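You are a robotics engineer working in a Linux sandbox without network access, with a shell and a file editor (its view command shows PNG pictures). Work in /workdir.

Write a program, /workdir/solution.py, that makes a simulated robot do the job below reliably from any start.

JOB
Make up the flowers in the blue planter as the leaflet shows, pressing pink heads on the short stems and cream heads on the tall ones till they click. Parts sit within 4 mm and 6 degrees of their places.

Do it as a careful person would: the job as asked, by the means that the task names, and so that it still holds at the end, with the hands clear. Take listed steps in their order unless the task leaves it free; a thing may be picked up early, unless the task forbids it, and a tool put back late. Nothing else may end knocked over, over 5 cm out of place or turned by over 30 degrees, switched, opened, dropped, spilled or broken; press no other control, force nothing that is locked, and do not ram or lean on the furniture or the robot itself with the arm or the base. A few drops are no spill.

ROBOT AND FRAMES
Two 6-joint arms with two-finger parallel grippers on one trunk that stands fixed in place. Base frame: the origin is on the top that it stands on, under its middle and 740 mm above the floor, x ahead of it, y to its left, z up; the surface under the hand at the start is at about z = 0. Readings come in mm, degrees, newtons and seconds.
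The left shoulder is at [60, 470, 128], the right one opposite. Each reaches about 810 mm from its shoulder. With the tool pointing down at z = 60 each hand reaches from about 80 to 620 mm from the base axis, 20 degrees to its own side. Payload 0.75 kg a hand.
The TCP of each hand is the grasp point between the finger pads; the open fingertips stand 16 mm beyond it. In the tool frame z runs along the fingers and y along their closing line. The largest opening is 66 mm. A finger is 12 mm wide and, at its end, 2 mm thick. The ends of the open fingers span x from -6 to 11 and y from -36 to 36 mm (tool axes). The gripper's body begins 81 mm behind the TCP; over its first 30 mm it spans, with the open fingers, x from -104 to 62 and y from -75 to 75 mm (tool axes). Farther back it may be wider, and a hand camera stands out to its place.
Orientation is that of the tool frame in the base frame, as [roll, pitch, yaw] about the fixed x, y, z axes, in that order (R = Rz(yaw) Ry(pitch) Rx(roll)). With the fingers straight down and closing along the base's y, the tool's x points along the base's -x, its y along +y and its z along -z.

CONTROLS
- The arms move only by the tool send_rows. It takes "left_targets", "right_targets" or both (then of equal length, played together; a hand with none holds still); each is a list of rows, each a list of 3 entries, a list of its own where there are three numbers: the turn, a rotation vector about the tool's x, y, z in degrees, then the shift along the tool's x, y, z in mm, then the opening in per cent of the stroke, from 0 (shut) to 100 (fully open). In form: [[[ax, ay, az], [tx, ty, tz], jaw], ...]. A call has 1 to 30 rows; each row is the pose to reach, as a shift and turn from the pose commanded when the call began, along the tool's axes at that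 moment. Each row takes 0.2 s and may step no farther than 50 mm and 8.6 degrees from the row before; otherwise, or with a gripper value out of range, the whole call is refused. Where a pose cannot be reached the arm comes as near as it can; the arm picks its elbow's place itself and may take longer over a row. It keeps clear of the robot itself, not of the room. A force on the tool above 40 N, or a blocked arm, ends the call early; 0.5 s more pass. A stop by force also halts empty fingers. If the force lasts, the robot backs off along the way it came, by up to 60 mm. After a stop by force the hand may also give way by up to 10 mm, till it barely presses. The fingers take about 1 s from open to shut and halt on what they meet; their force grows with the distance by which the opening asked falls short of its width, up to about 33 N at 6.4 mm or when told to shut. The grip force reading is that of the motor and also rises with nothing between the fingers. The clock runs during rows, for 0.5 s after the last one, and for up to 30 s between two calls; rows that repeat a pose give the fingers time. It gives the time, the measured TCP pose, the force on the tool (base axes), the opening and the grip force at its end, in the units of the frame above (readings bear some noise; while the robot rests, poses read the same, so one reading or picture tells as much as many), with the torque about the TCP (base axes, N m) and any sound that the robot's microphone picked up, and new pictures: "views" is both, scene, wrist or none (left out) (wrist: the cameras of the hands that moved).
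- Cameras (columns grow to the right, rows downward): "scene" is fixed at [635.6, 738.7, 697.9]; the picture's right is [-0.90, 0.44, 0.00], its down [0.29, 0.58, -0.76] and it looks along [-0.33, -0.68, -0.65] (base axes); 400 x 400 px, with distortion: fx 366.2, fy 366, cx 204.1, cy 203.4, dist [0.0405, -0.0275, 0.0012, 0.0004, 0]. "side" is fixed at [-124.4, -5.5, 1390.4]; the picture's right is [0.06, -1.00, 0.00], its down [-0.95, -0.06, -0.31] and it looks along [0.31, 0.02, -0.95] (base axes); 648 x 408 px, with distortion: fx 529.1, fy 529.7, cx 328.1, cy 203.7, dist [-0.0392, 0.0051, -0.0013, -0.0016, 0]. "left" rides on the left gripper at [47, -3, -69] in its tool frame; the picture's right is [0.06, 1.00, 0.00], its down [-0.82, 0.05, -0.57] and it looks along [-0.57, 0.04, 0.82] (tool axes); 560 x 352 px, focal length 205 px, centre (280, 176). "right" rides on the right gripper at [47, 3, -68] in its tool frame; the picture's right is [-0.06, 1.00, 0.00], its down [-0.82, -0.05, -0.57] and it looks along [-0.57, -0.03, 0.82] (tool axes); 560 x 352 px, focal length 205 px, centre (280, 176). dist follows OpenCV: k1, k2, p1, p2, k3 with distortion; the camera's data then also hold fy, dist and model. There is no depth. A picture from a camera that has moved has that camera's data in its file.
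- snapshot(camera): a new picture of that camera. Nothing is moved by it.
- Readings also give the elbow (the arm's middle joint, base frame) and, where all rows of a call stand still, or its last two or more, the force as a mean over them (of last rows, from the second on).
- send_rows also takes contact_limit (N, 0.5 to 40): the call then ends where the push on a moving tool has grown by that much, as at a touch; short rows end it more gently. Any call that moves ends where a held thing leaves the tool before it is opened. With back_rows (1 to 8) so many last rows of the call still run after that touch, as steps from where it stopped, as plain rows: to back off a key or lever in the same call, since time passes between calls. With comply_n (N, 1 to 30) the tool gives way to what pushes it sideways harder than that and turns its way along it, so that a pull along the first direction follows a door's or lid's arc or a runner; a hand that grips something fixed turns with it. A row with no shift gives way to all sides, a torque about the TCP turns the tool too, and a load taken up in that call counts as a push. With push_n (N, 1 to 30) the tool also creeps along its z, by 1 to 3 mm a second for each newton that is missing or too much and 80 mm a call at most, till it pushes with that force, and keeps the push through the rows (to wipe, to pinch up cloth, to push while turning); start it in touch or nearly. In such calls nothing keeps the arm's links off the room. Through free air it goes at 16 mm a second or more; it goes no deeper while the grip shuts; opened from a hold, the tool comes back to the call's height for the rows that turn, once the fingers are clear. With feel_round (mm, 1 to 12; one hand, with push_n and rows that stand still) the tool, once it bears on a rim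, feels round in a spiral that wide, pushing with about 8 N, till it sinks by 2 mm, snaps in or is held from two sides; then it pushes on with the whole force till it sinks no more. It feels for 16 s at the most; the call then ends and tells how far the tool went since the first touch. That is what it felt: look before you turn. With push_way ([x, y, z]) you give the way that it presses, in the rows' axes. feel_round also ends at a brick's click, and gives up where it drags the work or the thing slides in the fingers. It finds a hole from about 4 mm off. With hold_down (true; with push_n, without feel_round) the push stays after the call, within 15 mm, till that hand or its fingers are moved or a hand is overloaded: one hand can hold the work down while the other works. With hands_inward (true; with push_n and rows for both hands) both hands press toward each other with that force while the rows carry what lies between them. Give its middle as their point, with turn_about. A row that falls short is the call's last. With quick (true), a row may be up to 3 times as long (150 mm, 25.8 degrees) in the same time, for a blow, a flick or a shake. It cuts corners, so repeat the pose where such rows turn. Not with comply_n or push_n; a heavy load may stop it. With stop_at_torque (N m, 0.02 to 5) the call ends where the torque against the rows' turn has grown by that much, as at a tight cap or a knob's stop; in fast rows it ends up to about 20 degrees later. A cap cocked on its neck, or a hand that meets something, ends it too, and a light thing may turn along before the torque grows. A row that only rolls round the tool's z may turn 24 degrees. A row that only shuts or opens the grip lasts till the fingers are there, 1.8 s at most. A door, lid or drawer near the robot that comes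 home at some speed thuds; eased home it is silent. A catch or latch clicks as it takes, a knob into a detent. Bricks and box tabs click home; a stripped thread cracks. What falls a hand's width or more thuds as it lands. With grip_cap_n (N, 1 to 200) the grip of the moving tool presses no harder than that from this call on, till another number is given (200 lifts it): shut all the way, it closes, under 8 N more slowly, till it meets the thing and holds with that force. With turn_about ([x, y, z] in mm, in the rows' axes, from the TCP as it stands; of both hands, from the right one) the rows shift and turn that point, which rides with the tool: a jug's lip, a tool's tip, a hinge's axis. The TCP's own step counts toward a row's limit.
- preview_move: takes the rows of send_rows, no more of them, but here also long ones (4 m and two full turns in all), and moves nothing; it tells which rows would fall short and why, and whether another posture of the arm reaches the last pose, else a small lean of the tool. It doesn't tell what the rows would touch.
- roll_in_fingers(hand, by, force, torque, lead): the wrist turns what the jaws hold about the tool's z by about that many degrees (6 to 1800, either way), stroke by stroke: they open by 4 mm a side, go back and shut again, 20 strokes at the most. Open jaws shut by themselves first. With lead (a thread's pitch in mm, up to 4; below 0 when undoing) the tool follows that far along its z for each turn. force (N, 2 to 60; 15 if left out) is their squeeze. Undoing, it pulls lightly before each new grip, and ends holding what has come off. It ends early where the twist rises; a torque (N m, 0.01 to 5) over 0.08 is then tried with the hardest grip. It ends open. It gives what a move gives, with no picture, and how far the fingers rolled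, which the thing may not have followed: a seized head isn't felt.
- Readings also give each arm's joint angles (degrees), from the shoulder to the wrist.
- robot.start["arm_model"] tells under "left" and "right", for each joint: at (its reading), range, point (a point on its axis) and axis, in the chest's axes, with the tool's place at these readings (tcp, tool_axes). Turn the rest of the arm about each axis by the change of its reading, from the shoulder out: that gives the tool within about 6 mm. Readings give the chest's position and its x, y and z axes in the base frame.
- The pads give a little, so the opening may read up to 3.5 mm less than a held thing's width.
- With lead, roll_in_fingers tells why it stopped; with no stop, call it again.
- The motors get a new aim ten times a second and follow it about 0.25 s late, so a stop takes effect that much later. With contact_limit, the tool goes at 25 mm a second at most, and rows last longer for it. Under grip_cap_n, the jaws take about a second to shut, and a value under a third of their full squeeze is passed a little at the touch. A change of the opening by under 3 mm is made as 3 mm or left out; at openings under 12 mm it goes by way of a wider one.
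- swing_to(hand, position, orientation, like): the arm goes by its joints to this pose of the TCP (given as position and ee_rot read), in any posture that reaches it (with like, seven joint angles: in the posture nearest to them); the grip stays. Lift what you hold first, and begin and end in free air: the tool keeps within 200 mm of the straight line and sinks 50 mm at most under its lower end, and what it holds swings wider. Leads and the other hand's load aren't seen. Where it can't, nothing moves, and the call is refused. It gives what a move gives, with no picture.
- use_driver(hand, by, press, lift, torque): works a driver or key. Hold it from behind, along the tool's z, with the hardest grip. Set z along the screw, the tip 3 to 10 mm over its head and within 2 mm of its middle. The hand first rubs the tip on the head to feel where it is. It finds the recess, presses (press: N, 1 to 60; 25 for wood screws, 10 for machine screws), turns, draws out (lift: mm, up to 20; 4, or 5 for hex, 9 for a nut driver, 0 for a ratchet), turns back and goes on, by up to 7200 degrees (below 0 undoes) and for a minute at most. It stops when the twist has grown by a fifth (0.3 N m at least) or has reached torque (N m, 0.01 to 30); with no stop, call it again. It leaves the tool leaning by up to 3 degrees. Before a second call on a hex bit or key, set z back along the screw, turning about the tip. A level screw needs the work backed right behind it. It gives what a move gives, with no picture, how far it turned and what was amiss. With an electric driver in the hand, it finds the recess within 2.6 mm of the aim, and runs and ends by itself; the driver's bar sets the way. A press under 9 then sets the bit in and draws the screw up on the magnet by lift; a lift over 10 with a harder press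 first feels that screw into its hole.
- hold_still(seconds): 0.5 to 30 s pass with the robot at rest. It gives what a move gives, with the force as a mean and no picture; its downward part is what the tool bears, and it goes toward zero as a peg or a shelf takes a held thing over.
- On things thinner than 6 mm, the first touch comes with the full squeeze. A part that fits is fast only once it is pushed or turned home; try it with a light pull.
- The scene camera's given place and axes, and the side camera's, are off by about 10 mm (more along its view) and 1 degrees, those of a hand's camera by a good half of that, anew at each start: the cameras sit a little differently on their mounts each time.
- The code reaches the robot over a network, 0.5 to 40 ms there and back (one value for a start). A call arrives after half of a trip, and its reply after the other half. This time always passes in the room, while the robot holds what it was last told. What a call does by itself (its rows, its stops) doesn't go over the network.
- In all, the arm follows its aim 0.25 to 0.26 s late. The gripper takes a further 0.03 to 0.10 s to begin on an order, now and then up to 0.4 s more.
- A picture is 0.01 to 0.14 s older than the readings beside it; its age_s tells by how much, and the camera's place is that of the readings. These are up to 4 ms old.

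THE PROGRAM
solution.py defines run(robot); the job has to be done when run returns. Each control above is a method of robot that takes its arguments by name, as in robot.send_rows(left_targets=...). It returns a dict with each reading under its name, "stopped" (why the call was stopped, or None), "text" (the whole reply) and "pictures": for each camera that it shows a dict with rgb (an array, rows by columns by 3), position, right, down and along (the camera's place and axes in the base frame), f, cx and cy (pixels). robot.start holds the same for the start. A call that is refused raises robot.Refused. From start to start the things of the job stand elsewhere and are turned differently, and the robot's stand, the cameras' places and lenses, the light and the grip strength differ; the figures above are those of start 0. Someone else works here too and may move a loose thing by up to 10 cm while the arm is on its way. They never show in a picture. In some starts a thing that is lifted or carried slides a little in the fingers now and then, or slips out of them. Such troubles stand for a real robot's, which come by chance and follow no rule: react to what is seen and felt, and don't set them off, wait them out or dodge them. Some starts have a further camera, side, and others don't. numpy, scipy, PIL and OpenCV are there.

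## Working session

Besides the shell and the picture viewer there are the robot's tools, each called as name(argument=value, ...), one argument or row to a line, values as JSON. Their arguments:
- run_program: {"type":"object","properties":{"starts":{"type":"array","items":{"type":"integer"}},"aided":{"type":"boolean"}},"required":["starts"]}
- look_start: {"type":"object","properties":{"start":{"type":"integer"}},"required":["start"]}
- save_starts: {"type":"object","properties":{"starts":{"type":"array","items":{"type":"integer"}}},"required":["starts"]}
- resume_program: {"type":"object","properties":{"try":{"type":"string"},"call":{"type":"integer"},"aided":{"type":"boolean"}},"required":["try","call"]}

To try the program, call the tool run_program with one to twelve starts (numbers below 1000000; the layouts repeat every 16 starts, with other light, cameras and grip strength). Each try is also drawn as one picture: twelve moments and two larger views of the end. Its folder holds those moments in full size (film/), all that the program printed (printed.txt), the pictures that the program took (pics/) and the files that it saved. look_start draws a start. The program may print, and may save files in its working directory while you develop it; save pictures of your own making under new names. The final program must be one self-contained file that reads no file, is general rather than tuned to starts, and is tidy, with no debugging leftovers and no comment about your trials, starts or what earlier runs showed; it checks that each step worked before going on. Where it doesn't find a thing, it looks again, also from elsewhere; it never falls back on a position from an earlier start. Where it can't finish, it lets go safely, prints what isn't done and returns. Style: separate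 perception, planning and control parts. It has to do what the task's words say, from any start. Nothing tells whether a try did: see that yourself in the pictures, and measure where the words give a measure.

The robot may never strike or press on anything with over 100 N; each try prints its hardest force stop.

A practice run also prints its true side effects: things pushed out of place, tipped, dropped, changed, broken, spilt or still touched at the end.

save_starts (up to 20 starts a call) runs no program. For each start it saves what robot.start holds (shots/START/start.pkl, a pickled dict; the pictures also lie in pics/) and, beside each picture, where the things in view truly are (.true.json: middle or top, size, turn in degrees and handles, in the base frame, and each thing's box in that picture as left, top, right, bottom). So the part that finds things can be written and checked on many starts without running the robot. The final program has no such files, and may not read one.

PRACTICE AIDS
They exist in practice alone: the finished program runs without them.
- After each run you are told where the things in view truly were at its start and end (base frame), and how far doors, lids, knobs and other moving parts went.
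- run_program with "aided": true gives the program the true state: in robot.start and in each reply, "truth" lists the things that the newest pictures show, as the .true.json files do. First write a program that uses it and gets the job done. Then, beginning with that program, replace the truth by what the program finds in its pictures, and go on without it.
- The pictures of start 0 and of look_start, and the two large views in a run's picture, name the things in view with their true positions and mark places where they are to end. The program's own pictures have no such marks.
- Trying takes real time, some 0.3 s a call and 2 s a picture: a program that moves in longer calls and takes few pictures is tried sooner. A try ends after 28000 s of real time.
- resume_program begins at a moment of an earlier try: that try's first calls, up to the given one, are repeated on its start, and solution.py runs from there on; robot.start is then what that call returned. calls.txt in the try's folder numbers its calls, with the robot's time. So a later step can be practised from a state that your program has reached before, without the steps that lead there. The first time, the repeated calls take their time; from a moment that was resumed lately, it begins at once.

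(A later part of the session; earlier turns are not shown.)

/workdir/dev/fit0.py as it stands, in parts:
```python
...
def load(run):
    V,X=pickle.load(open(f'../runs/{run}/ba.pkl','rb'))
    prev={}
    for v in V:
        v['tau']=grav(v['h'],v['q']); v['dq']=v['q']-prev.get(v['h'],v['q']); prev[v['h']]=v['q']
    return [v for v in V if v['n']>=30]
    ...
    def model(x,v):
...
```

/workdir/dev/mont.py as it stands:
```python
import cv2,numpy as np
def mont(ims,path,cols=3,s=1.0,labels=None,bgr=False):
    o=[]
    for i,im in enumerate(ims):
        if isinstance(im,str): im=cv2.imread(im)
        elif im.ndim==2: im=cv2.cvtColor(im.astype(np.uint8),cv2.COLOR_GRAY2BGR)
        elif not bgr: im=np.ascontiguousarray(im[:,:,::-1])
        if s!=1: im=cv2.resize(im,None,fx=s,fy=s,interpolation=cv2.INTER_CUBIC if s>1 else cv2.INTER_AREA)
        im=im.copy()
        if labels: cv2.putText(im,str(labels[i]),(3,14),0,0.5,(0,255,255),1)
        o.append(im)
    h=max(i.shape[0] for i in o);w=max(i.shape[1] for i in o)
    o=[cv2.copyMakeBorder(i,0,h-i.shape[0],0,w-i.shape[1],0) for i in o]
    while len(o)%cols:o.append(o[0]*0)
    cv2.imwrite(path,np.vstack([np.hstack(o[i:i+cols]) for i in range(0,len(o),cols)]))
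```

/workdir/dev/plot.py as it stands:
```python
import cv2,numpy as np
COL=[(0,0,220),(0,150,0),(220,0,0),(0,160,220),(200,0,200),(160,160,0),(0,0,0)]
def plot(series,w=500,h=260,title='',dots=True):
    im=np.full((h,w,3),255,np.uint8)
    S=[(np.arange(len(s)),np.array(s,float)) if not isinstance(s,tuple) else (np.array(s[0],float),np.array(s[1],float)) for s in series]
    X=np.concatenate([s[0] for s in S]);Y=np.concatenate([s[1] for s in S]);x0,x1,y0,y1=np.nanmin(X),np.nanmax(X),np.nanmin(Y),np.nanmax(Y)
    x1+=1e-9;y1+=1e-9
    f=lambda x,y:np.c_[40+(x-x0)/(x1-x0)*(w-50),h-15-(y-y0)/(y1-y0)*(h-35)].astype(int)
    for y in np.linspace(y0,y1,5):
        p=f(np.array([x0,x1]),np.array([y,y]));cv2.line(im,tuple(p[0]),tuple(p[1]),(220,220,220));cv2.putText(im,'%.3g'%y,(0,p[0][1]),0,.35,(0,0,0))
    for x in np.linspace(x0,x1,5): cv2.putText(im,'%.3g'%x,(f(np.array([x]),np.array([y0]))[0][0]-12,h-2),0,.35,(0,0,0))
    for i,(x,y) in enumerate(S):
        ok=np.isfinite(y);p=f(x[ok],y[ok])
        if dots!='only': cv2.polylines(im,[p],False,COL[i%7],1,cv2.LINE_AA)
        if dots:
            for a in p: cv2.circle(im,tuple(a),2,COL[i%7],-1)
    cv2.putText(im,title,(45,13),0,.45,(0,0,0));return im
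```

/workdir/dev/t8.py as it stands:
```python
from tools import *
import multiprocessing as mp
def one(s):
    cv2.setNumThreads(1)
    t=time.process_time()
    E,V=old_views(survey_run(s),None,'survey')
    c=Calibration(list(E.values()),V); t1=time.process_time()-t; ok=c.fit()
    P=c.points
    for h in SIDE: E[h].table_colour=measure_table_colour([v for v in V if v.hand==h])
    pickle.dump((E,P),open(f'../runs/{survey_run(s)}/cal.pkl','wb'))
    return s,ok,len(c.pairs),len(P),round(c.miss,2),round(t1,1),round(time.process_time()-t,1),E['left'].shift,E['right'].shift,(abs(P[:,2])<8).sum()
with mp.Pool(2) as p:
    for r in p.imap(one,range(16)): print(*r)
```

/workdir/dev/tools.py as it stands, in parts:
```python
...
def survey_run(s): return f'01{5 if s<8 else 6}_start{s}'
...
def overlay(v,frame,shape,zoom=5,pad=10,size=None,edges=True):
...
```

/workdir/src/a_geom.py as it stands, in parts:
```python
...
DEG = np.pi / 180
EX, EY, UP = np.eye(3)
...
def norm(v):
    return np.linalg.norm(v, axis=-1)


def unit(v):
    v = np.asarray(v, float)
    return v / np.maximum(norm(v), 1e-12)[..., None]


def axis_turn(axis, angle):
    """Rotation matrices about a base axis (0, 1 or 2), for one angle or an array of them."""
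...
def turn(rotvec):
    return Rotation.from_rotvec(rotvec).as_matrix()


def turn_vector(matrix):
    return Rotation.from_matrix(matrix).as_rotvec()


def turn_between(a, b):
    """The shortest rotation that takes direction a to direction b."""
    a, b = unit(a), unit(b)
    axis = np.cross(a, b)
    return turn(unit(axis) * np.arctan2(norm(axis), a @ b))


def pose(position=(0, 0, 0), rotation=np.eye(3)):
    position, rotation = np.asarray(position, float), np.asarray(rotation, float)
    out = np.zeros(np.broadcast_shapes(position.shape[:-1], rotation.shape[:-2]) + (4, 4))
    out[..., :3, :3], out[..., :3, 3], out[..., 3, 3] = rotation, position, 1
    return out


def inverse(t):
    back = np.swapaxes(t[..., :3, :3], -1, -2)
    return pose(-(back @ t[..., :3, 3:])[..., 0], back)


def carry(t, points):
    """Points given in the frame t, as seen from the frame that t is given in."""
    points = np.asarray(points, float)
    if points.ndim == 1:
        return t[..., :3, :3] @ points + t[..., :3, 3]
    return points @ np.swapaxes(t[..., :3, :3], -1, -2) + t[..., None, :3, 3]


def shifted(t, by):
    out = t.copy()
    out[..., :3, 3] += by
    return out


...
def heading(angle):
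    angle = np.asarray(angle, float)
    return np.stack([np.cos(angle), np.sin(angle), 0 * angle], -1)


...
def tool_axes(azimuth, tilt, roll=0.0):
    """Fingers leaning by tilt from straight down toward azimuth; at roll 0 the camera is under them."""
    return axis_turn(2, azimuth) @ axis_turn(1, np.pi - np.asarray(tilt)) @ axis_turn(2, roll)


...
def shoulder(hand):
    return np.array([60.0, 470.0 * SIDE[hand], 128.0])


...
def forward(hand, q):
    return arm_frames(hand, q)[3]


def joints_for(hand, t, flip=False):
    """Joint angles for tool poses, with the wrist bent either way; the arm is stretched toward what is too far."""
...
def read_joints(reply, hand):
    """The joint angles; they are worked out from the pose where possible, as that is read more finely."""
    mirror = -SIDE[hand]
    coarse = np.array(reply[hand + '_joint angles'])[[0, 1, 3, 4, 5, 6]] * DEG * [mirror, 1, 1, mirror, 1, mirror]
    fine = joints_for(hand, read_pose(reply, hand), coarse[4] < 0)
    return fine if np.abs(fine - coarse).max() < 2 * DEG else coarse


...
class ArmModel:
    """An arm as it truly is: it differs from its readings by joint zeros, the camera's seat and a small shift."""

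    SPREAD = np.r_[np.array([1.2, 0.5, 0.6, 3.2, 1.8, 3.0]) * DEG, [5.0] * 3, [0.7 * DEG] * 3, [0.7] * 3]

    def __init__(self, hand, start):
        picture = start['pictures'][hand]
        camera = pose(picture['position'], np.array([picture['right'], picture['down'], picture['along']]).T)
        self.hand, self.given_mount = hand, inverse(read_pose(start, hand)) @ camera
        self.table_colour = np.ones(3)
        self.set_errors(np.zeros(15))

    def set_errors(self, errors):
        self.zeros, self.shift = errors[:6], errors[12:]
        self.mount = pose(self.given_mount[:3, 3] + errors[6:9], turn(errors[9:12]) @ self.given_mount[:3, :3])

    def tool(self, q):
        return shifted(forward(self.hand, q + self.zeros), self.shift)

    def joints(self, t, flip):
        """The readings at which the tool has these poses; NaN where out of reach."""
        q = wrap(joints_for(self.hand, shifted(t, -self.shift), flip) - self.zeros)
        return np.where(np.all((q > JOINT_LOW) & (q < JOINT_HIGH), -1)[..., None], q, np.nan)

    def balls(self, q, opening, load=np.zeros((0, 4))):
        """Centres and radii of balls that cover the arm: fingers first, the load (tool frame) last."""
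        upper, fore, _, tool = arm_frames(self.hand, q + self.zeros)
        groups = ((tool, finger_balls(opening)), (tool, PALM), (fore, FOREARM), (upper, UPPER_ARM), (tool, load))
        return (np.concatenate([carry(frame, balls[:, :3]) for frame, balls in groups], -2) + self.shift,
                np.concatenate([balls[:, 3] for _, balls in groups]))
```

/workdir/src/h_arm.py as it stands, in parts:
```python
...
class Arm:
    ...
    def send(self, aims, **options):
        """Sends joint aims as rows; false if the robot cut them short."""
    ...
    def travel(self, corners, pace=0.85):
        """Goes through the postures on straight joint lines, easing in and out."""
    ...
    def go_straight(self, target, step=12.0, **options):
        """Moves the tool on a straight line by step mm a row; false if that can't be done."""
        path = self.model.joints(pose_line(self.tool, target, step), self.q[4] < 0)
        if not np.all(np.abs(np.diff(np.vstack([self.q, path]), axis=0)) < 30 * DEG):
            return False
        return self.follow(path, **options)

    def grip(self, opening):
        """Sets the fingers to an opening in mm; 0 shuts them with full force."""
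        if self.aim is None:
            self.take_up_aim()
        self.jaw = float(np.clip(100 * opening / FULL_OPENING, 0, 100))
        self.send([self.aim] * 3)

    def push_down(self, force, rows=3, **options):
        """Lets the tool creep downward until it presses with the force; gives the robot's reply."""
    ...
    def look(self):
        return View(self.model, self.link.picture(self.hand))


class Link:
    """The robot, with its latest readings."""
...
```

```bash
cd /workdir/src; python - <<'E'
s=open('a_geom.py').read()
s=s.replace('''by joint zeros, the camera's seat and a small shift."""

    SPREAD = np.r_[np.array([1.2, 0.5, 0.6, 3.2, 1.8, 3.0]) * DEG, [5.0] * 3, [0.7 * DEG] * 3, [0.7] * 3]''','''by joint zeros, its camera's seat and its footing."""

    SPREAD = np.r_[np.array([1.2, 0.4, 0.5, 3.2, 1.8, 3.0]) * DEG,
                   [5.0] * 3, [0.7 * DEG] * 3, [2.0] * 3, [0.3 * DEG] * 2]''')
s=s.replace("self.set_errors(np.zeros(15))","self.set_errors(0 * self.SPREAD)")
s=s.replace('''        self.zeros, self.shift = errors[:6], errors[12:]
''','''        self.zeros, lean = errors[:6], turn(np.r_[errors[15:], 0])
        self.footing = pose(errors[12:15] + shoulder(self.hand) - lean @ shoulder(self.hand), lean)
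''')
s=s.replace("return shifted(forward(self.hand, q + self.zeros), self.shift)","return self.footing @ forward(self.hand, q + self.zeros)")
s=s.replace("joints_for(self.hand, shifted(t, -self.shift), flip)","joints_for(self.hand, inverse(self.footing) @ t, flip)")
s=s.replace("[carry(frame, balls[:, :3]) for frame, balls in groups], -2) + self.shift,","[carry(self.footing @ frame, balls[:, :3]) for frame, balls in groups], -2),")
open('a_geom.py','w').write(s)
E
cd ../dev; sed -i "s/E\['left'\].shift,E\['right'\].shift,//" t8.py; OMP_NUM_THREADS=1 OPENBLAS_NUM_THREADS=1 python t8.py | cut -c1-40 | paste - - - -
cat > xq.py <<'E'
"""experiment helpers on top of the real modules"""
import sys; sys.path.insert(0,'/workdir/dev')
from tools import *
SKIP=('left_','right_','chest','text','truth','pictures','clock','arm_model')
class Rec:
    """records all replies"""
    def __init__(s,robot):
        s.r=robot; s.start=robot.start; s.Refused=robot.Refused; s.log=[dict(robot.start,tag='start')]; s.f=open('out.txt','w'); s.tag=''
    def p(s,*a): print(len(s.log)-1,*a,file=s.f,flush=True)
    def __getattr__(s,name):
        def f(**k):
            r=getattr(s.r,name)(**k); s.log.append(dict(s.log[-1],**r) if name=='snapshot' else dict(r)); s.log[-1]['tag']=s.tag
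            ex={k:v for k,v in r.items() if not k.startswith(SKIP) and 'allow' not in k and v}
            if ex: s.p('   !',name,ex)
            return r
        return f
    def save(s): pickle.dump(s.log,open('log.pkl','wb'))
    def truth(s,*names):
        t=s.snapshot(camera='side')['truth']; t=t['things'] if isinstance(t,dict) else t
        for a in t:
            if any(n in a['name'] for n in names) and a['centre'][0]<300: s.p('     T',a['name'],a['centre'],a['yaw'],a['tilt'],a['foot_top_z'])
def aim(eye,target,up=(0,0,-1),off=14):
    d=unit(np.array(target,float)-eye); x=np.array(up,float); x=unit(x-d*(x@d))
    R=np.array([x,np.cross(d,x),d]).T@axis_turn(1,off*DEG)
    return pose(np.array(eye,float)-R@[47,0,-68],R)
def goto(a,T):
    Q=[q for f in (False,True) if np.isfinite(q:=a.model.joints(T,f)).all()]
    a.travel([min(Q,key=lambda q:norm(q-a.q))])
E
cat > ../solution.py <<'E'
import sys; sys.path.insert(0,'/workdir/dev')
from xq import *
def run(robot):
    x=Rec(robot)
    try: go(x)
    finally: x.save()
def go(x):
    E=pickle.load(open('/workdir/runs/015_start0/cal.pkl','rb'))[0]; link=Link(x)
    L,R=Arm(link,E['left']),Arm(link,E['right']); O=np.array([3,-2,1.5])
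    def err(T,tag): x.p(tag,L.tool[:3,3]-T[:3,3],turn_vector(L.tool[:3,:3]@T[:3,:3].T)/DEG,'F',link.reply.get('left_mean force',link.reply['left_force']),'w',L.opening,link.reply['clock'])
    top=np.array([197,31,142])+O
    R.go_straight(shifted(R.tool,[0,-30,80])); L.go_straight(shifted(L.tool,[0,60,120]))
    R.jaw=L.jaw=100; goto(R,aim(top+[110,-110,10],top+[0,0,-5]))
    base=np.array([176.4,298.7,1.5])
    T=pose(base+[0,0,26],tool_axes(-90*DEG,15*DEG)); T=T@pose([-3,0,-4])
    goto(L,shifted(T,[0,0,110])); err(shifted(T,[0,0,110]),'pre'); L.go_straight(shifted(T,[0,0,15])); err(shifted(T,[0,0,15]),'15')
    L.go_straight(T,5); err(T,'at'); L.go_straight(T); err(T,'at')
    x.tag='at'; f=Fit(SHAPES['pink head'],pose(base),[L.look()],[3,3,1,.1,.1,.1]).run(5); x.p('head',f.frame[:3,3],f.agreement)
    L.grip(0); err(T,'shut'); held=inverse(L.tool)@f.frame
    U=shifted(T,[0,0,200]); L.go_straight(shifted(T,[0,0,20]),7); err(shifted(T,[0,0,20]),'up'); L.go_straight(U,20); err(U,'up')
    Rg=tool_axes(-72*DEG,15*DEG); held[:3,:3]=turn_between(UP,held[:3,2])
    stem=pose(top-134*UP); carrier=lambda v:E['left'].tool(v.joints['left'])
    def target(gap):
        RR=turn_between(Rg@held[:3,2],UP)@Rg
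        return pose(carry(stem,[0,0,134])+gap*UP-RR@held[:3,3],RR)
    goto(L,target(60)); L.go_straight(target(20),8); err(target(20),'20')
    def measure(tag,reach):
        nonlocal held,stem
        x.tag=tag; V=[L.look(),R.look()]; t=time.process_time()
        a=Fit(SHAPES['pink head'],held,V,[2,2,2,4,4,.1],pivot=[0,0,26],axes=held[:3,:3],carrier=carrier).run(reach)
        b=Fit(SHAPES['short stem'],stem,V,[1,1,2,2,2,.1],pivot=[0,0,30],above=62).run(reach)
        held,stem=a.frame,b.frame
        x.p(tag,'held',held[:3,3],held[:3,2],round(a.agreement,2),'peg',carry(stem,[0,0,134]),round(b.agreement,2),'socket-peg',carry(L.tool@held,[0,0,0])-carry(stem,[0,0,134]),round(time.process_time()-t,2))
        mont([overlay(v,F,S,size=380) for v in V for F,S in ((carrier(v)@held,SHAPES['pink head']),(stem,SHAPES['short stem'][1:]))],f'm_{tag}.png',4)
    measure('m20',6)
    for g in (14,10,7): L.go_straight(target(g),3); err(target(g),g)
    measure('m7',3)
    for g in (5,3.5,2): L.go_straight(target(g),3); err(target(g),g)
    measure('m2',2)
    for g in (0,-2,-4,-7,-10): L.go_straight(target(g),3); err(target(0),g); measure(f'm{g}',2)
    x.truth('pink','short')
    for f in (8,12,16,20,25,30):
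        r=L.push_down(f,10); err(target(0),f'push {f}'); x.truth('pink','short')
        if 'click' in r['text']: x.p(r['text']); break
    measure('end',3)
    L.go_straight(shifted(L.tool,[0,0,15]),4); x.truth('pink','short'); L.go_straight(shifted(L.tool,[0,0,-14]),4)
    L.grip(60); L.go_straight(shifted(L.tool,[0,0,60]),8); x.truth('pink','short'); x.tag='done'; L.look(); R.look()
E
```

```text
0 True 13207 397 0.26 5.9 8.8 21	1 True 10364 277 0.3 4.4 7.1 31	2 True 11952 437 0.27 6.6 9.5 17	3 True 8766 256 0.33 4.4 7.0 24
4 True 8473 212 0.29 4.1 6.8 32	5 True 10369 338 0.27 5.3 7.9 26	6 True 11951 418 0.25 5.0 7.1 34	7 True 10443 323 0.26 4.2 6.8 36
8 True 9329 268 0.28 3.7 6.1 24	9 True 12220 368 0.28 7.3 10.4 14	10 True 11776 340 0.26 4.9 7.9 17	11 True 8948 254 0.28 3.4 5.6 33
12 True 9653 343 0.29 4.4 7.0 20	13 True 11515 353 0.26 5.9 9.0 15	14 True 11949 382 0.28 5.8 8.9 29	15 True 10550 314 0.27 4.3 6.7 39
```

resume_program(
  try="012_start0",
  call=95,
  aided=true,
)

```text
start 0: the program ran to its end; ended at 228 s after 71 calls; force stops 0; side effects: none; picture: runs/018_start0/film.png
truly, at the start (base frame, mm): blue stoneware planter middle [212.0, 35.0, 22.0], turned -92.0 degrees; drilled oak block middle [437.0, 46.0, 25.0], turned -91.0 degrees; leaf sprig middle [250.0, -300.0, 26.0], turned 5.0 degrees; leaf sprig middle [344.0, -43.0, 26.0], turned 87.0 degrees; leaf sprig middle [541.0, -31.0, 26.0], turned -13.0 degrees; leaf sprig middle [550.0, -167.0, 26.0], turned -177.0 degrees; short flower stem middle [393.0, -172.0, 73.0], turned -86.0 degrees; short flower stem middle [398.0, -237.0, 73.0], turned -86.0 degrees; short flower stem middle [403.0, -303.0, 73.0], turned -86.0 degrees; tall flower stem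 middle [448.0, -137.0, 97.0], turned -86.0 degrees; tall flower stem middle [453.0, -203.0, 97.0], turned -86.0 degrees; tall flower stem middle [458.0, -268.0, 97.0], turned -86.0 degrees; tall flower stem middle [463.0, -333.0, 97.0], turned -86.0 degrees; pink flower head middle [171.0, 300.0, 20.0], turned 136.0 degrees; pink flower head middle [366.0, 465.0, 30.0], turned 89.0 degrees; pink flower head middle [433.0, 474.0, 30.0], turned 81.0 degrees
truly, at the end (base frame, mm): blue stoneware planter middle [213.0, 31.0, 22.0], turned -91.0 degrees; drilled oak block middle [212.0, 30.0, 33.0], turned -91.0 degrees; leaf sprig middle [193.0, -74.0, 69.0], turned 125.0 degrees; leaf sprig middle [344.0, -31.0, 26.0], turned 88.0 degrees; leaf sprig middle [541.0, -31.0, 26.0], turned -13.0 degrees; leaf sprig middle [550.0, -167.0, 26.0], turned -177.0 degrees; short flower stem middle [197.0, 30.0, 75.0], turned 2.0 degrees; short flower stem middle [398.0, -237.0, 73.0], turned -86.0 degrees; short flower stem middle [403.0, -303.0, 73.0], turned -86.0 degrees; tall flower stem middle [448.0, -137.0, 97.0], turned -86.0 degrees; tall flower stem middle [453.0, -203.0, 97.0], turned -86.0 degrees; tall flower stem middle [458.0, -268.0, 97.0], turned -86.0 degrees; tall flower stem middle [463.0, -333.0, 97.0], turned -86.0 degrees; pink flower head middle [200.0, 28.0, 157.0], turned -159.0 degrees; pink flower head middle [366.0, 465.0, 30.0], turned 89.0 degrees; pink flower head middle [433.0, 474.0, 30.0], turned 81.0 degrees
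```

```bash
cd /workdir; cat runs/018_start0/out.txt
```

```text
6 pre [-0.47  1.53 -0.68] [-0.22 -0.08 -0.02] F [1.9, -2.6, 0.7] w 66.0 174.6
7 15 [-0.89  1.66  2.54] [-0.3  -0.47  0.07] F [0.7, 0.5, 2.0] w 66.0 176.7
8 at [-0.76  0.47 -2.78] [0.17 0.16 0.12] F [0.5, 0.4, 1.3] w 66.0 178.1
9 at [-1.19  1.83 -2.33] [ 0.78  0.33 -0.42] F [0.5, -1.5, -4.0] w 66.0 178.8
10 head [176.02 298.14   2.27] 0.81613857
11 shut [-0.39  1.15 -1.09] [ 0.57  0.24 -0.2 ] F [0.94, -0.77, -1.35] w 41.1 180.4
12 up [-0.66  0.6  -0.64] [ 0.52  0.19 -0.41] F [0.7, -0.1, -4.0] w 41.1 181.8
13 up [ 0.22  2.3  -0.46] [ 0.21 -0.22  0.44] F [-1.7, 1.4, -3.1] w 41.1 184.3
15 20 [ 0.98 -1.85 -0.24] [-0.02  0.01  0.21] F [-0.1, 0.1, 1.9] w 41.1 188.6
17 m20 held [ 6.68  0.41 26.61] [-0.26 -0.03 -0.97] 0.75 peg [198.77  29.14 143.32] 0.99 socket-peg [ 2.58 -2.21 21.28] 0.07
18 14 [-0.67 -0.05 -1.77] [ 0.06 -0.07 -0.21] F [1.8, -4.6, 0.5] w 41.1 190.0
19 10 [ 0.27  0.49 -1.86] [-0.18  0.07  0.25] F [0.1, -2.4, 0.6] w 41.1 190.7
20 7 [0.48 1.28 1.01] [ 0.04  0.02 -0.03] F [-1.7, 3.5, -1.7] w 41.1 191.5
22 m7 held [ 6.75  0.6  26.57] [-0.26 -0.03 -0.97] 0.79 peg [198.52  29.4  143.73] 0.93 socket-peg [0.87 1.18 7.62] 0.05
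23 5 [-1.09 -0.81  0.35] [-0.04 -0.32 -0.22] F [-0.3, -0.2, 1.7] w 41.1 192.4
24 3.5 [-1.55 -0.94 -0.36] [-0.08  0.17 -0.24] F [-0.3, 0.1, 1.1] w 41.1 193.1
25 2 [ 1.28  0.32 -0.47] [ 0.   -0.11  0.03] F [0.5, -1.8, 1.9] w 41.1 193.9
27 m2 held [ 6.79  0.61 26.55] [-0.26 -0.03 -0.97] 0.82 peg [198.58  29.54 143.56] 0.91 socket-peg [1.27 0.23 1.71] 0.03
28 0 [ 1.24 -0.71  0.77] [-0.44 -0.11  0.21] F [2.3, -2.3, 6.6] w 41.1 194.9
30 m0 held [ 6.96  0.55 26.48] [-0.27 -0.03 -0.96] 0.78 peg [197.11  27.84 142.59] 0.9 socket-peg [2.64 0.93 1.76] 0.05
31 -2 [ 2.54 -0.38  1.61] [-0.35 -0.34  0.18] F [1.3, -0.8, 10.9] w 41.1 196.0
33 m-2 held [ 6.8   0.32 26.39] [-0.26 -0.03 -0.96] 0.75 peg [197.38  26.04 142.35] 0.88 socket-peg [2.26 1.06 1.99] 0.04
34 -4 [0.34 1.06 1.79] [-0.82 -0.61 -0.19] F [-0.8, 5.6, 6.6] w 41.1 197.3
36 m-4 held [ 6.57  0.22 26.35] [-0.25 -0.02 -0.97] 0.71 peg [195.94  25.38 141.24] 0.9 socket-peg [2.04 1.1  3.01] 0.05
37 -7 [1.15 0.45 2.88] [-1.09 -0.44  0.11] F [-0.3, 8.0, 13.5] w 41.1 198.9
39 m-7 held [ 6.71  0.3  26.27] [-0.26 -0.03 -0.97] 0.73 peg [195.24  24.49 140.49] 0.9 socket-peg [2.09 1.01 3.67] 0.05
40 -10 [ 2.55 -1.7   3.27] [-1.68 -0.71  0.21] F [0.2, 7.0, 23.8] w 41.1 200.6
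42 m-10 held [ 8.78 -0.03 25.56] [-0.36 -0.02 -0.93] 0.63 peg [194.88  23.68 140.18] 0.92 socket-peg [2.25 0.28 3.69] 0.03
43      T short flower stem [195.0, 29.0, 74.0] -35.0 3 [7.0, 142.0]
43      T pink flower head [196.0, 24.0, 161.0] 155.0 7 [138.0, 184.0]
44 push 8 [-0.34 -1.15  3.57] [ 5.93  2.36 -0.23] F [-0.01, 5.29, 13.91] w 41.1 203.4
45      T short flower stem [193.0, 30.0, 75.0] -40.0 4 [7.0, 142.0]
45      T pink flower head [193.0, 25.0, 161.0] 155.0 10 [137.0, 186.0]
47 push 12 [ 0.97 -1.69 -0.09] [ 4.54  1.76 -0.06] F [1.34, -0.83, 10.58] w 41.1 206.7
48      T short flower stem [195.0, 29.0, 75.0] -45.0 3 [7.0, 142.0]
48      T pink flower head [194.0, 24.0, 158.0] 155.0 8 [134.0, 181.0]
50 push 16 [ 2.8  -1.88 -0.48] [2.39 0.93 0.02] F [0.8, 1.54, 13.79] w 41.1 210.1
51      T short flower stem [196.0, 29.0, 75.0] -45.0 3 [7.0, 142.0]
51      T pink flower head [196.0, 23.0, 157.0] 155.0 9 [133.0, 181.0]
53 push 20 [ 5.32 -3.65 -1.39] [-0.5  -0.22  0.14] F [0.71, 2.34, 15.84] w 41.0 213.4
54      T short flower stem [197.0, 29.0, 74.0] -44.0 3 [7.0, 142.0]
54      T pink flower head [199.0, 22.0, 156.0] 156.0 14 [130.0, 183.0]
56 push 25 [ 9.46 -5.5  -2.34] [-4.12 -1.77  0.17] F [0.09, 5.39, 18.75] w 40.9 216.8
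57      T short flower stem [198.0, 28.0, 74.0] -43.0 4 [7.0, 142.0]
57      T pink flower head [203.0, 20.0, 156.0] 156.0 16 [129.0, 183.0]
59 push 30 [13.49 -8.11 -3.64] [-8.39 -3.56  0.18] F [-1.01, 8.64, 21.11] w 40.8 220.2
60      T short flower stem [200.0, 27.0, 74.0] -41.0 6 [7.0, 141.0]
60      T pink flower head [207.0, 17.0, 156.0] 157.0 18 [127.0, 184.0]
62 end held [12.17  0.62 23.55] [-0.5  -0.08 -0.86] 0.41 peg [201.98  23.84 140.78] 0.36 socket-peg [ 7.47 -8.25 -3.71] 0.06
65      T short flower stem [201.0, 28.0, 84.0] -40.0 5 [17.0, 151.0]
65      T pink flower head [208.0, 20.0, 165.0] 158.0 17 [137.0, 193.0]
69      T short flower stem [197.0, 30.0, 75.0] 2.0 0 [8.0, 142.0]
69      T pink flower head [200.0, 28.0, 157.0] -159.0 9 [133.0, 182.0]
```

```bash
cd /workdir/runs/018_start0; python - <<'E'
import sys; sys.path.insert(0,'/workdir/dev')
from tools import *
import pickle
L=pickle.load(open('log.pkl','rb'))
ims=[cv2.resize(cv2.imread(f'm_{t}.png'),None,fx=.7,fy=.7) for t in('m7','m2','m-2','m-10','end')]
d=[cv2.resize(p['rgb'][:176,140:420,::-1],None,fx=1.9,fy=1.9) for l in L[-2:] for p in l['pictures'].values()]
mont(ims+[np.hstack(d)],'/workdir/v/a.png',1,bgr=True)
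E
```

```text
(no output)
```

View /workdir/v/a.png

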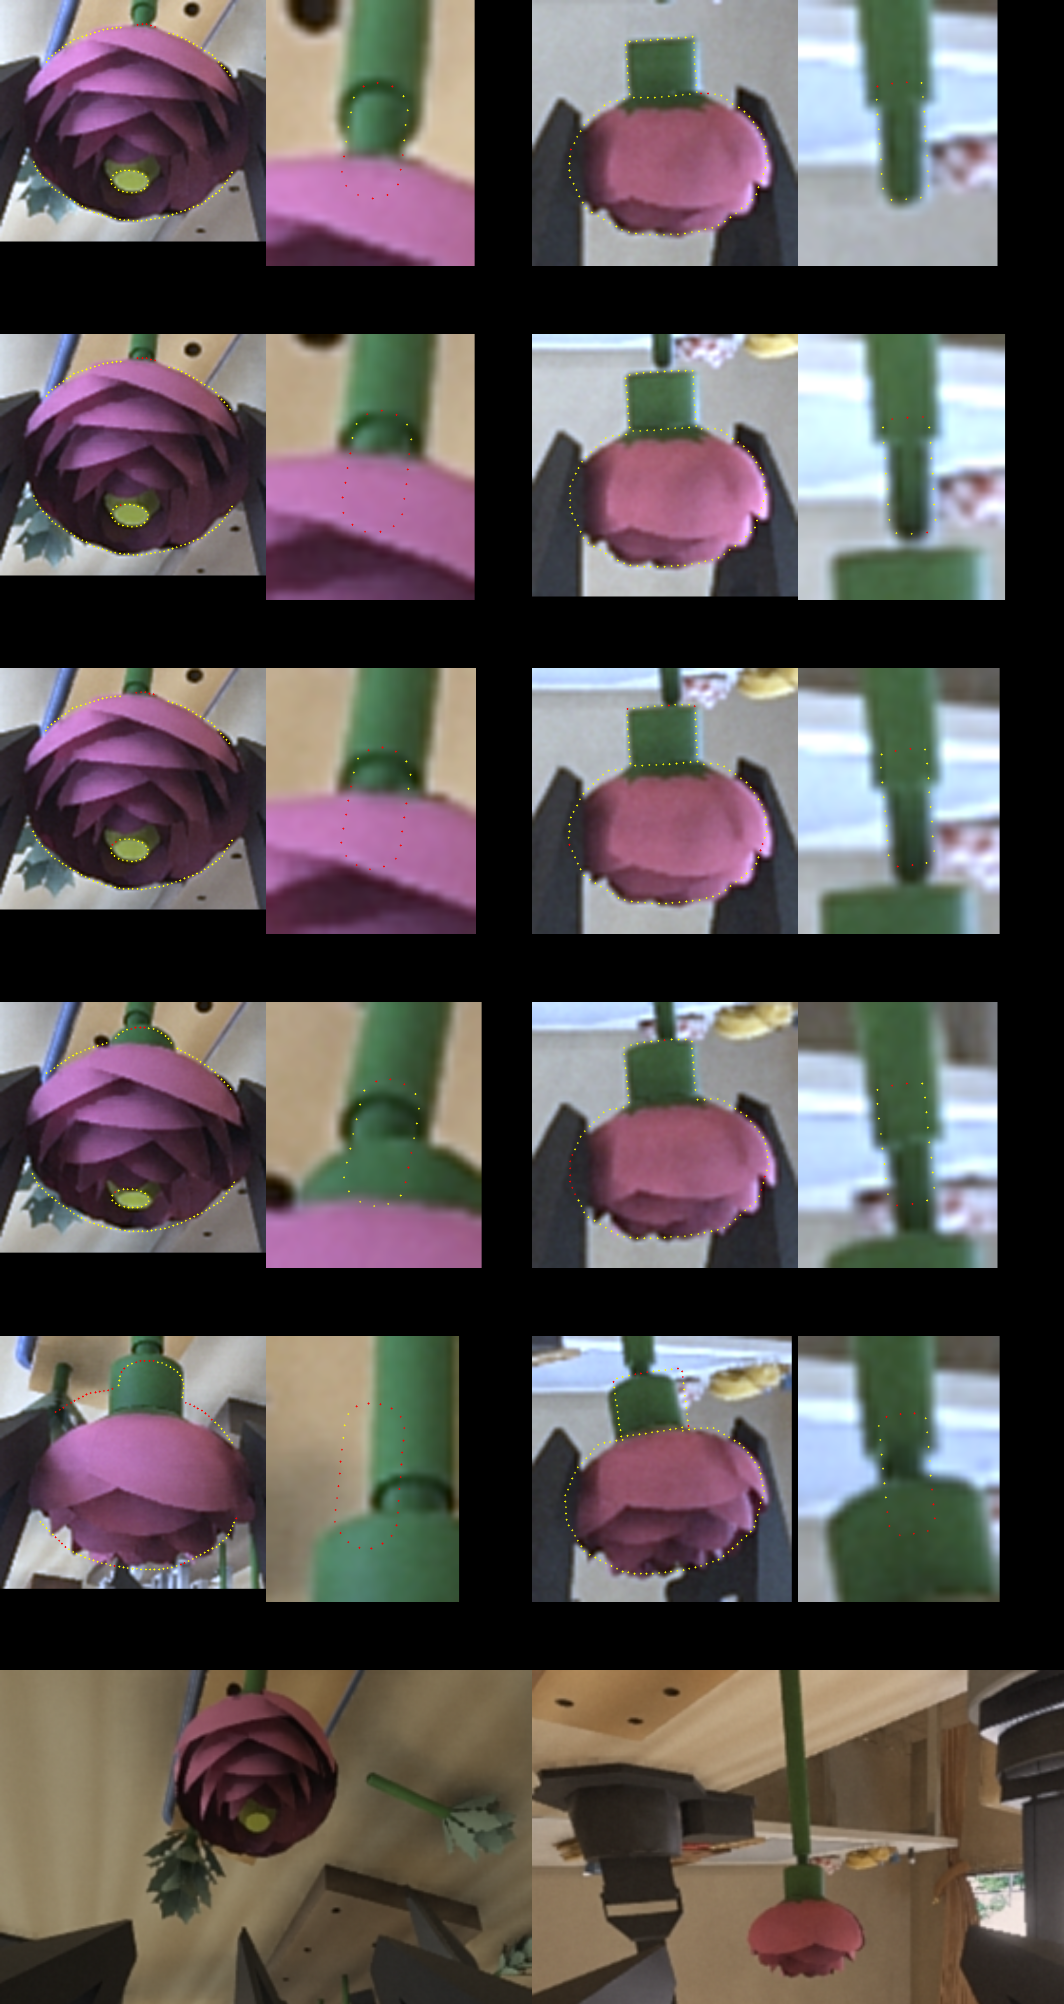

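```bash
cd /workdir/dev; cat > t17.py <<'E'
from tools import *
from plot import plot
def jac(h,q):
    T=forward(h,q); J=np.zeros((6,6))
    for j in range(6):
        U=forward(h,q+1e-5*np.eye(6)[j]); J[:3,j]=(U[:3,3]-T[:3,3])/1e-5/1000; J[3:,j]=turn_vector(U[:3,:3]@T[:3,:3].T)/1e-5
    return J
rows=[]
for run in ['017_start0','010_start0','009_start0','012_start0','011_start0']+[survey_run(s) for s in range(16)]:
    L=pickle.load(open(f'../runs/{run}/log.pkl','rb'))
    for l in L[3:(10 if run[:3] in('015','016') else 999)]:
        for h in SIDE:
            if l.get('stopped') or l['tag'] in('push','part') or (run[:3]=='017' and h=='right'): continue
            q=read_joints(l,h); a=joints_for(h,l['cmd'][h],q[4]<0)
            tau=jac(h,q).T@np.r_[l[h+'_force'],l[h+'_moment']]
            rows.append(np.r_[(a-q)/DEG,tau,int(run[:3])])
A=np.array(rows); ims=[]
for j in range(6):
    m=abs(A[:,j])<4; ims.append(plot([(A[m&(A[:,12]<15),j],A[m&(A[:,12]<15),6+j]),(A[m&(A[:,12]>=15),j],A[m&(A[:,12]>=15),6+j])],500,330,f'J{j+1} tau vs lead','only'))
    print(j+1,np.polyfit(A[m,6+j],A[m,j],1),np.polyfit(A[m,j],A[m,6+j],1))
mont(ims,'../v/a.png',3,bgr=True)
E
python t17.py
```

```text
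1 [-0.06 -0.65] [-0.01 -0.  ]
2 [-0.22 -0.32] [-0.11 -0.03]
3 [-0.2  -0.44] [-0.87 -0.44]
4 [-0.34  0.55] [-0.01  0.01]
5 [-0.01  0.17] [-0.01 -0.04]
6 [ 0.95 -0.61] [0. 0.]
```

View /workdir/v/a.png

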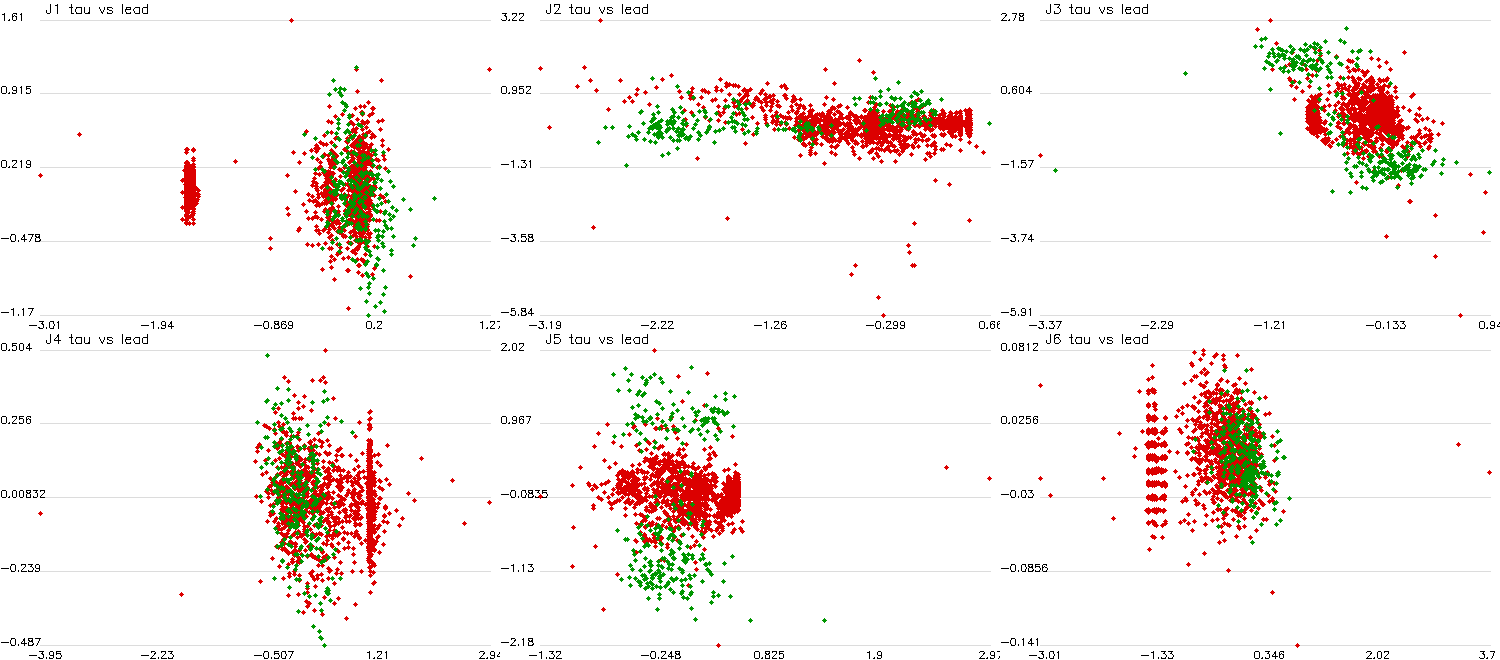

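```bash
cd /workdir; cat >> dev/xq.py <<'E'
def jac(h,q):
    T=forward(h,q); J=np.zeros((6,6))
    for j in range(6):
        U=forward(h,q+1e-5*np.eye(6)[j]); J[:3,j]=(U[:3,3]-T[:3,3])/1e-5/1000; J[3:,j]=turn_vector(U[:3,:3]@T[:3,:3].T)/1e-5
    return J
def nudge(a,d,n=1,hold=0):
    a.send([joints_for(a.hand,shifted(forward(a.hand,a.aim),np.array(d)*min(k,n)/n),a.aim[4]<0) for k in range(1,n+1+hold)])
E
cat > solution.py <<'E'
import sys; sys.path.insert(0,'/workdir/dev')
from xq import *
def run(robot):
    x=Rec(robot)
    try: go(x)
    finally: x.save()
def go(x):
    E=pickle.load(open('/workdir/runs/015_start0/cal.pkl','rb'))[0]; link=Link(x); rng=np.random.default_rng(0)
    L,R=Arm(link,E['left']),Arm(link,E['right'])
    for a in(L,R): a.travel([a.q-np.array([0,14,-4,0,0,0])*DEG])
    R.travel([np.array([0,-30,100,0,90,0])*DEG])
    KP=np.array([43,265,227,78,37,10.4]); data=[]
    L.grip(0)
    for az,tilt,roll in((-70,15,0),(-10,35,30),(-110,30,-40)):
        T=pose([100,150,14],tool_axes(az*DEG,tilt*DEG,roll*DEG))
        goto(L,shifted(T,[0,0,220])); L.go_straight(shifted(T,[0,0,20])); L.go_straight(T,3); nudge(L,[0,0,-3])
        a0=L.aim.copy(); t0=L.tool
        for F in ((0,0,4),(0,0,8),(0,0,14),(0,0,20),(0,0,26),(5,0,26),(-5,0,26),(0,5,26),(0,-5,26),(0,0,14),(0,0,4)):
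            a=a0+jac('left',L.q)[:3].T@(-np.array(F))/KP
            if not L.send([(a+L.aim)/2,a,a,a,a]): break
            r=link.reply; f=r.get('left_mean force',r['left_force'])
            x.p(F,f,L.tool[:3,3]-t0[:3,3],turn_vector(L.tool[:3,:3]@t0[:3,:3].T)/DEG); data.append(np.r_[(a-L.q),jac('left',L.q)[:3].T@-np.array(f)])
        L.go_straight(shifted(T,[0,0,220]))
    np.save('kp.npy',data)
    for P in (pose([200,40,170],tool_axes(-72*DEG,15*DEG)),pose([180,-80,215],tool_axes(-60*DEG,45*DEG)),pose([290,250,215],tool_axes(-100*DEG,25*DEG,90*DEG))):
        for gain,hold,dith in ((.6,0,0),(1,2,0),(.8,1,1)):
            for rep in range(2):
                T=shifted(P,np.r_[rng.normal(0,3,2),0]); goto(L,shifted(T,[0,0,80])); L.go_straight(shifted(T,[0,0,24]),8); o=[]
                for k,g in enumerate((20,16,13,10,8,6,4,2,0)):
                    if k==3: T=shifted(T,np.r_[rng.normal(0,.8,2),0])
                    e=T[:3,3]+g*UP-L.tool[:3,3]; d=np.r_[gain*e[:2],min(e[2],0)]
                    if dith:
                        u=heading(L.q[0]+np.pi/2); c=forward('left',L.aim)
                        L.send([joints_for('left',shifted(c,d*s+u*w),L.aim[4]<0) for s,w in((.2,2),(.4,-1.7),(.6,1.2),(.8,-.7),(1,0),(1,0))])
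                    else: nudge(L,d,1,hold)
                    e=L.tool[:3,3]-T[:3,3]-g*UP; o.append([e@heading(L.q[0]),e@heading(L.q[0]+np.pi/2),e[2]])
                o=np.array(o).T; x.p(gain,hold,dith,'rad',o[0].round(1),'tan',o[1].round(1),'z',o[2].round(0))
E
```

```text
(no output)
```

run_program(
  starts=[0],
  aided=true,
)

```text
start 0: the program crashed; ended at 19 s after 10 calls; force stops 1, the hardest at 47 N; side effects: none; picture: runs/019_start0/film.png
truly, at the start (base frame, mm): blue stoneware planter middle [212.0, 35.0, 22.0], turned -92.0 degrees; drilled oak block middle [437.0, 46.0, 25.0], turned -91.0 degrees; leaf sprig middle [250.0, -300.0, 26.0], turned 5.0 degrees; leaf sprig middle [344.0, -43.0, 26.0], turned 87.0 degrees; leaf sprig middle [541.0, -31.0, 26.0], turned -13.0 degrees; leaf sprig middle [550.0, -167.0, 26.0], turned -177.0 degrees; short flower stem middle [393.0, -172.0, 73.0], turned -86.0 degrees; short flower stem middle [398.0, -237.0, 73.0], turned -86.0 degrees; short flower stem middle [403.0, -303.0, 73.0], turned -86.0 degrees; tall flower stem middle [448.0, -137.0, 97.0], turned -86.0 degrees; tall flower stem middle [453.0, -203.0, 97.0], turned -86.0 degrees; tall flower stem middle [458.0, -268.0, 97.0], turned -86.0 degrees; tall flower stem middle [463.0, -333.0, 97.0], turned -86.0 degrees; pink flower head middle [171.0, 300.0, 20.0], turned 136.0 degrees; pink flower head middle [366.0, 465.0, 30.0], turned 89.0 degrees; pink flower head middle [433.0, 474.0, 30.0], turned 81.0 degrees
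truly, at the end (base frame, mm): blue stoneware planter middle [212.0, 35.0, 22.0], turned -92.0 degrees; drilled oak block middle [437.0, 46.0, 25.0], turned -91.0 degrees; leaf sprig middle [250.0, -300.0, 26.0], turned 5.0 degrees; leaf sprig middle [344.0, -43.0, 26.0], turned 87.0 degrees; leaf sprig middle [541.0, -31.0, 26.0], turned -13.0 degrees; leaf sprig middle [550.0, -167.0, 26.0], turned -177.0 degrees; short flower stem middle [393.0, -172.0, 73.0], turned -86.0 degrees; short flower stem middle [398.0, -237.0, 73.0], turned -86.0 degrees; short flower stem middle [403.0, -303.0, 73.0], turned -86.0 degrees; tall flower stem middle [448.0, -137.0, 97.0], turned -86.0 degrees; tall flower stem middle [453.0, -203.0, 97.0], turned -86.0 degrees; tall flower stem middle [458.0, -268.0, 97.0], turned -86.0 degrees; tall flower stem middle [463.0, -333.0, 97.0], turned -86.0 degrees; pink flower head middle [171.0, 300.0, 20.0], turned 136.0 degrees; pink flower head middle [366.0, 465.0, 30.0], turned 89.0 degrees; pink flower head middle [433.0, 474.0, 30.0], turned 81.0 degrees
Traceback (most recent call last):
  File "solution.py", line 5, in run
    try: go(x)
         ~~^^^
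  File "solution.py", line 17, in go
    a0=L.aim.copy(); t0=L.tool
       ^^^^^^^^^^
AttributeError: 'NoneType' object has no attribute 'copy'
```

```bash
cd /workdir; cut -d' ' -f2- runs/019_start0/out.txt | sed 's/  */ /g'; python -c "
import numpy as np
A=np.load('runs/019_start0/kp.npy').reshape(3,-1,12); A=(A-A.mean(1,keepdims=True)).reshape(-1,12)
print([(round(1/np.polyfit(A[:,6+j],A[:,j],1)[0],1),round(np.polyfit(A[:,j],A[:,6+j],1)[0],1)) for j in range(6)])"
```

```text
 ! send_rows {'stopped': 'stopped in row 1 (left hand): the force on the tool passed its limit at 47 N (the readings are from after the stop); the commanded pose is now the measured one', 'stops so far': '1, the hardest at 47 N', 'stopped in row 1 (left hand)': 'the force on the tool passed its limit at 47 N (the readings are from after the stop); the commanded pose is now the measured one'}Traceback (most recent call last):
  File "<string>", line 3, in <module>
    A=np.load('runs/019_start0/kp.npy').reshape(3,-1,12); A=(A-A.mean(1,keepdims=True)).reshape(-1,12)
      ~~~~~~~^^^^^^^^^^^^^^^^^^^^^^^^^^
    fid = stack.enter_context(open(os.fspath(file), "rb"))
                              ~~~~^^^^^^^^^^^^^^^^^^^^^^^
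FileNotFoundError: [Errno 2] No such file or directory: 'runs/019_start0/kp.npy'
```

```bash
cd /workdir; python - <<'E'
s=open('solution.py').read()
s=s.replace("L.go_straight(shifted(T,[0,0,20])); L.go_straight(T,3); nudge(L,[0,0,-3])","""L.go_straight(shifted(T,[0,0,25])); L.go_straight(shifted(T,[0,0,12]),3)
        for k in range(12):
            nudge(L,[0,0,-1.2],1,1); f=link.reply['left_force']; x.p('touch',round(L.tool[2,3],1),f)
            if f[2]>6.5: break""").replace("(0,0,26),(5,0,26),(-5,0,26),(0,5,26),(0,-5,26)","(5,0,20),(-5,0,20),(0,5,20),(0,-5,20)")
open('solution.py','w').write(s)
E
```

```text
(no output)
```

run_program(
  starts=[0],
  aided=true,
)

```text
start 0: the program ran to its end; ended at 364 s after 258 calls; force stops 1, the hardest at 47 N; side effects: none; picture: runs/020_start0/film.png
truly, at the start (base frame, mm): blue stoneware planter middle [212.0, 35.0, 22.0], turned -92.0 degrees; drilled oak block middle [437.0, 46.0, 25.0], turned -91.0 degrees; leaf sprig middle [250.0, -300.0, 26.0], turned 5.0 degrees; leaf sprig middle [344.0, -43.0, 26.0], turned 87.0 degrees; leaf sprig middle [541.0, -31.0, 26.0], turned -13.0 degrees; leaf sprig middle [550.0, -167.0, 26.0], turned -177.0 degrees; short flower stem middle [393.0, -172.0, 73.0], turned -86.0 degrees; short flower stem middle [398.0, -237.0, 73.0], turned -86.0 degrees; short flower stem middle [403.0, -303.0, 73.0], turned -86.0 degrees; tall flower stem middle [448.0, -137.0, 97.0], turned -86.0 degrees; tall flower stem middle [453.0, -203.0, 97.0], turned -86.0 degrees; tall flower stem middle [458.0, -268.0, 97.0], turned -86.0 degrees; tall flower stem middle [463.0, -333.0, 97.0], turned -86.0 degrees; pink flower head middle [171.0, 300.0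, 20.0], turned 136.0 degrees; pink flower head middle [366.0, 465.0, 30.0], turned 89.0 degrees; pink flower head middle [433.0, 474.0, 30.0], turned 81.0 degrees
truly, at the end (base frame, mm): blue stoneware planter middle [212.0, 35.0, 22.0], turned -92.0 degrees; drilled oak block middle [437.0, 46.0, 25.0], turned -91.0 degrees; leaf sprig middle [250.0, -300.0, 26.0], turned 5.0 degrees; leaf sprig middle [344.0, -43.0, 26.0], turned 87.0 degrees; leaf sprig middle [541.0, -31.0, 26.0], turned -13.0 degrees; leaf sprig middle [550.0, -167.0, 26.0], turned -177.0 degrees; short flower stem middle [393.0, -172.0, 73.0], turned -86.0 degrees; short flower stem middle [398.0, -237.0, 73.0], turned -86.0 degrees; short flower stem middle [403.0, -303.0, 73.0], turned -86.0 degrees; tall flower stem middle [448.0, -137.0, 97.0], turned -86.0 degrees; tall flower stem middle [453.0, -203.0, 97.0], turned -86.0 degrees; tall flower stem middle [458.0, -268.0, 97.0], turned -86.0 degrees; tall flower stem middle [463.0, -333.0, 97.0], turned -86.0 degrees; pink flower head middle [171.0, 300.0, 20.0], turned 136.0 degrees; pink flower head middle [366.0, 465.0, 30.0], turned 89.0 degrees; pink flower head middle [433.0, 474.0, 30.0], turned 81.0 degrees
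```

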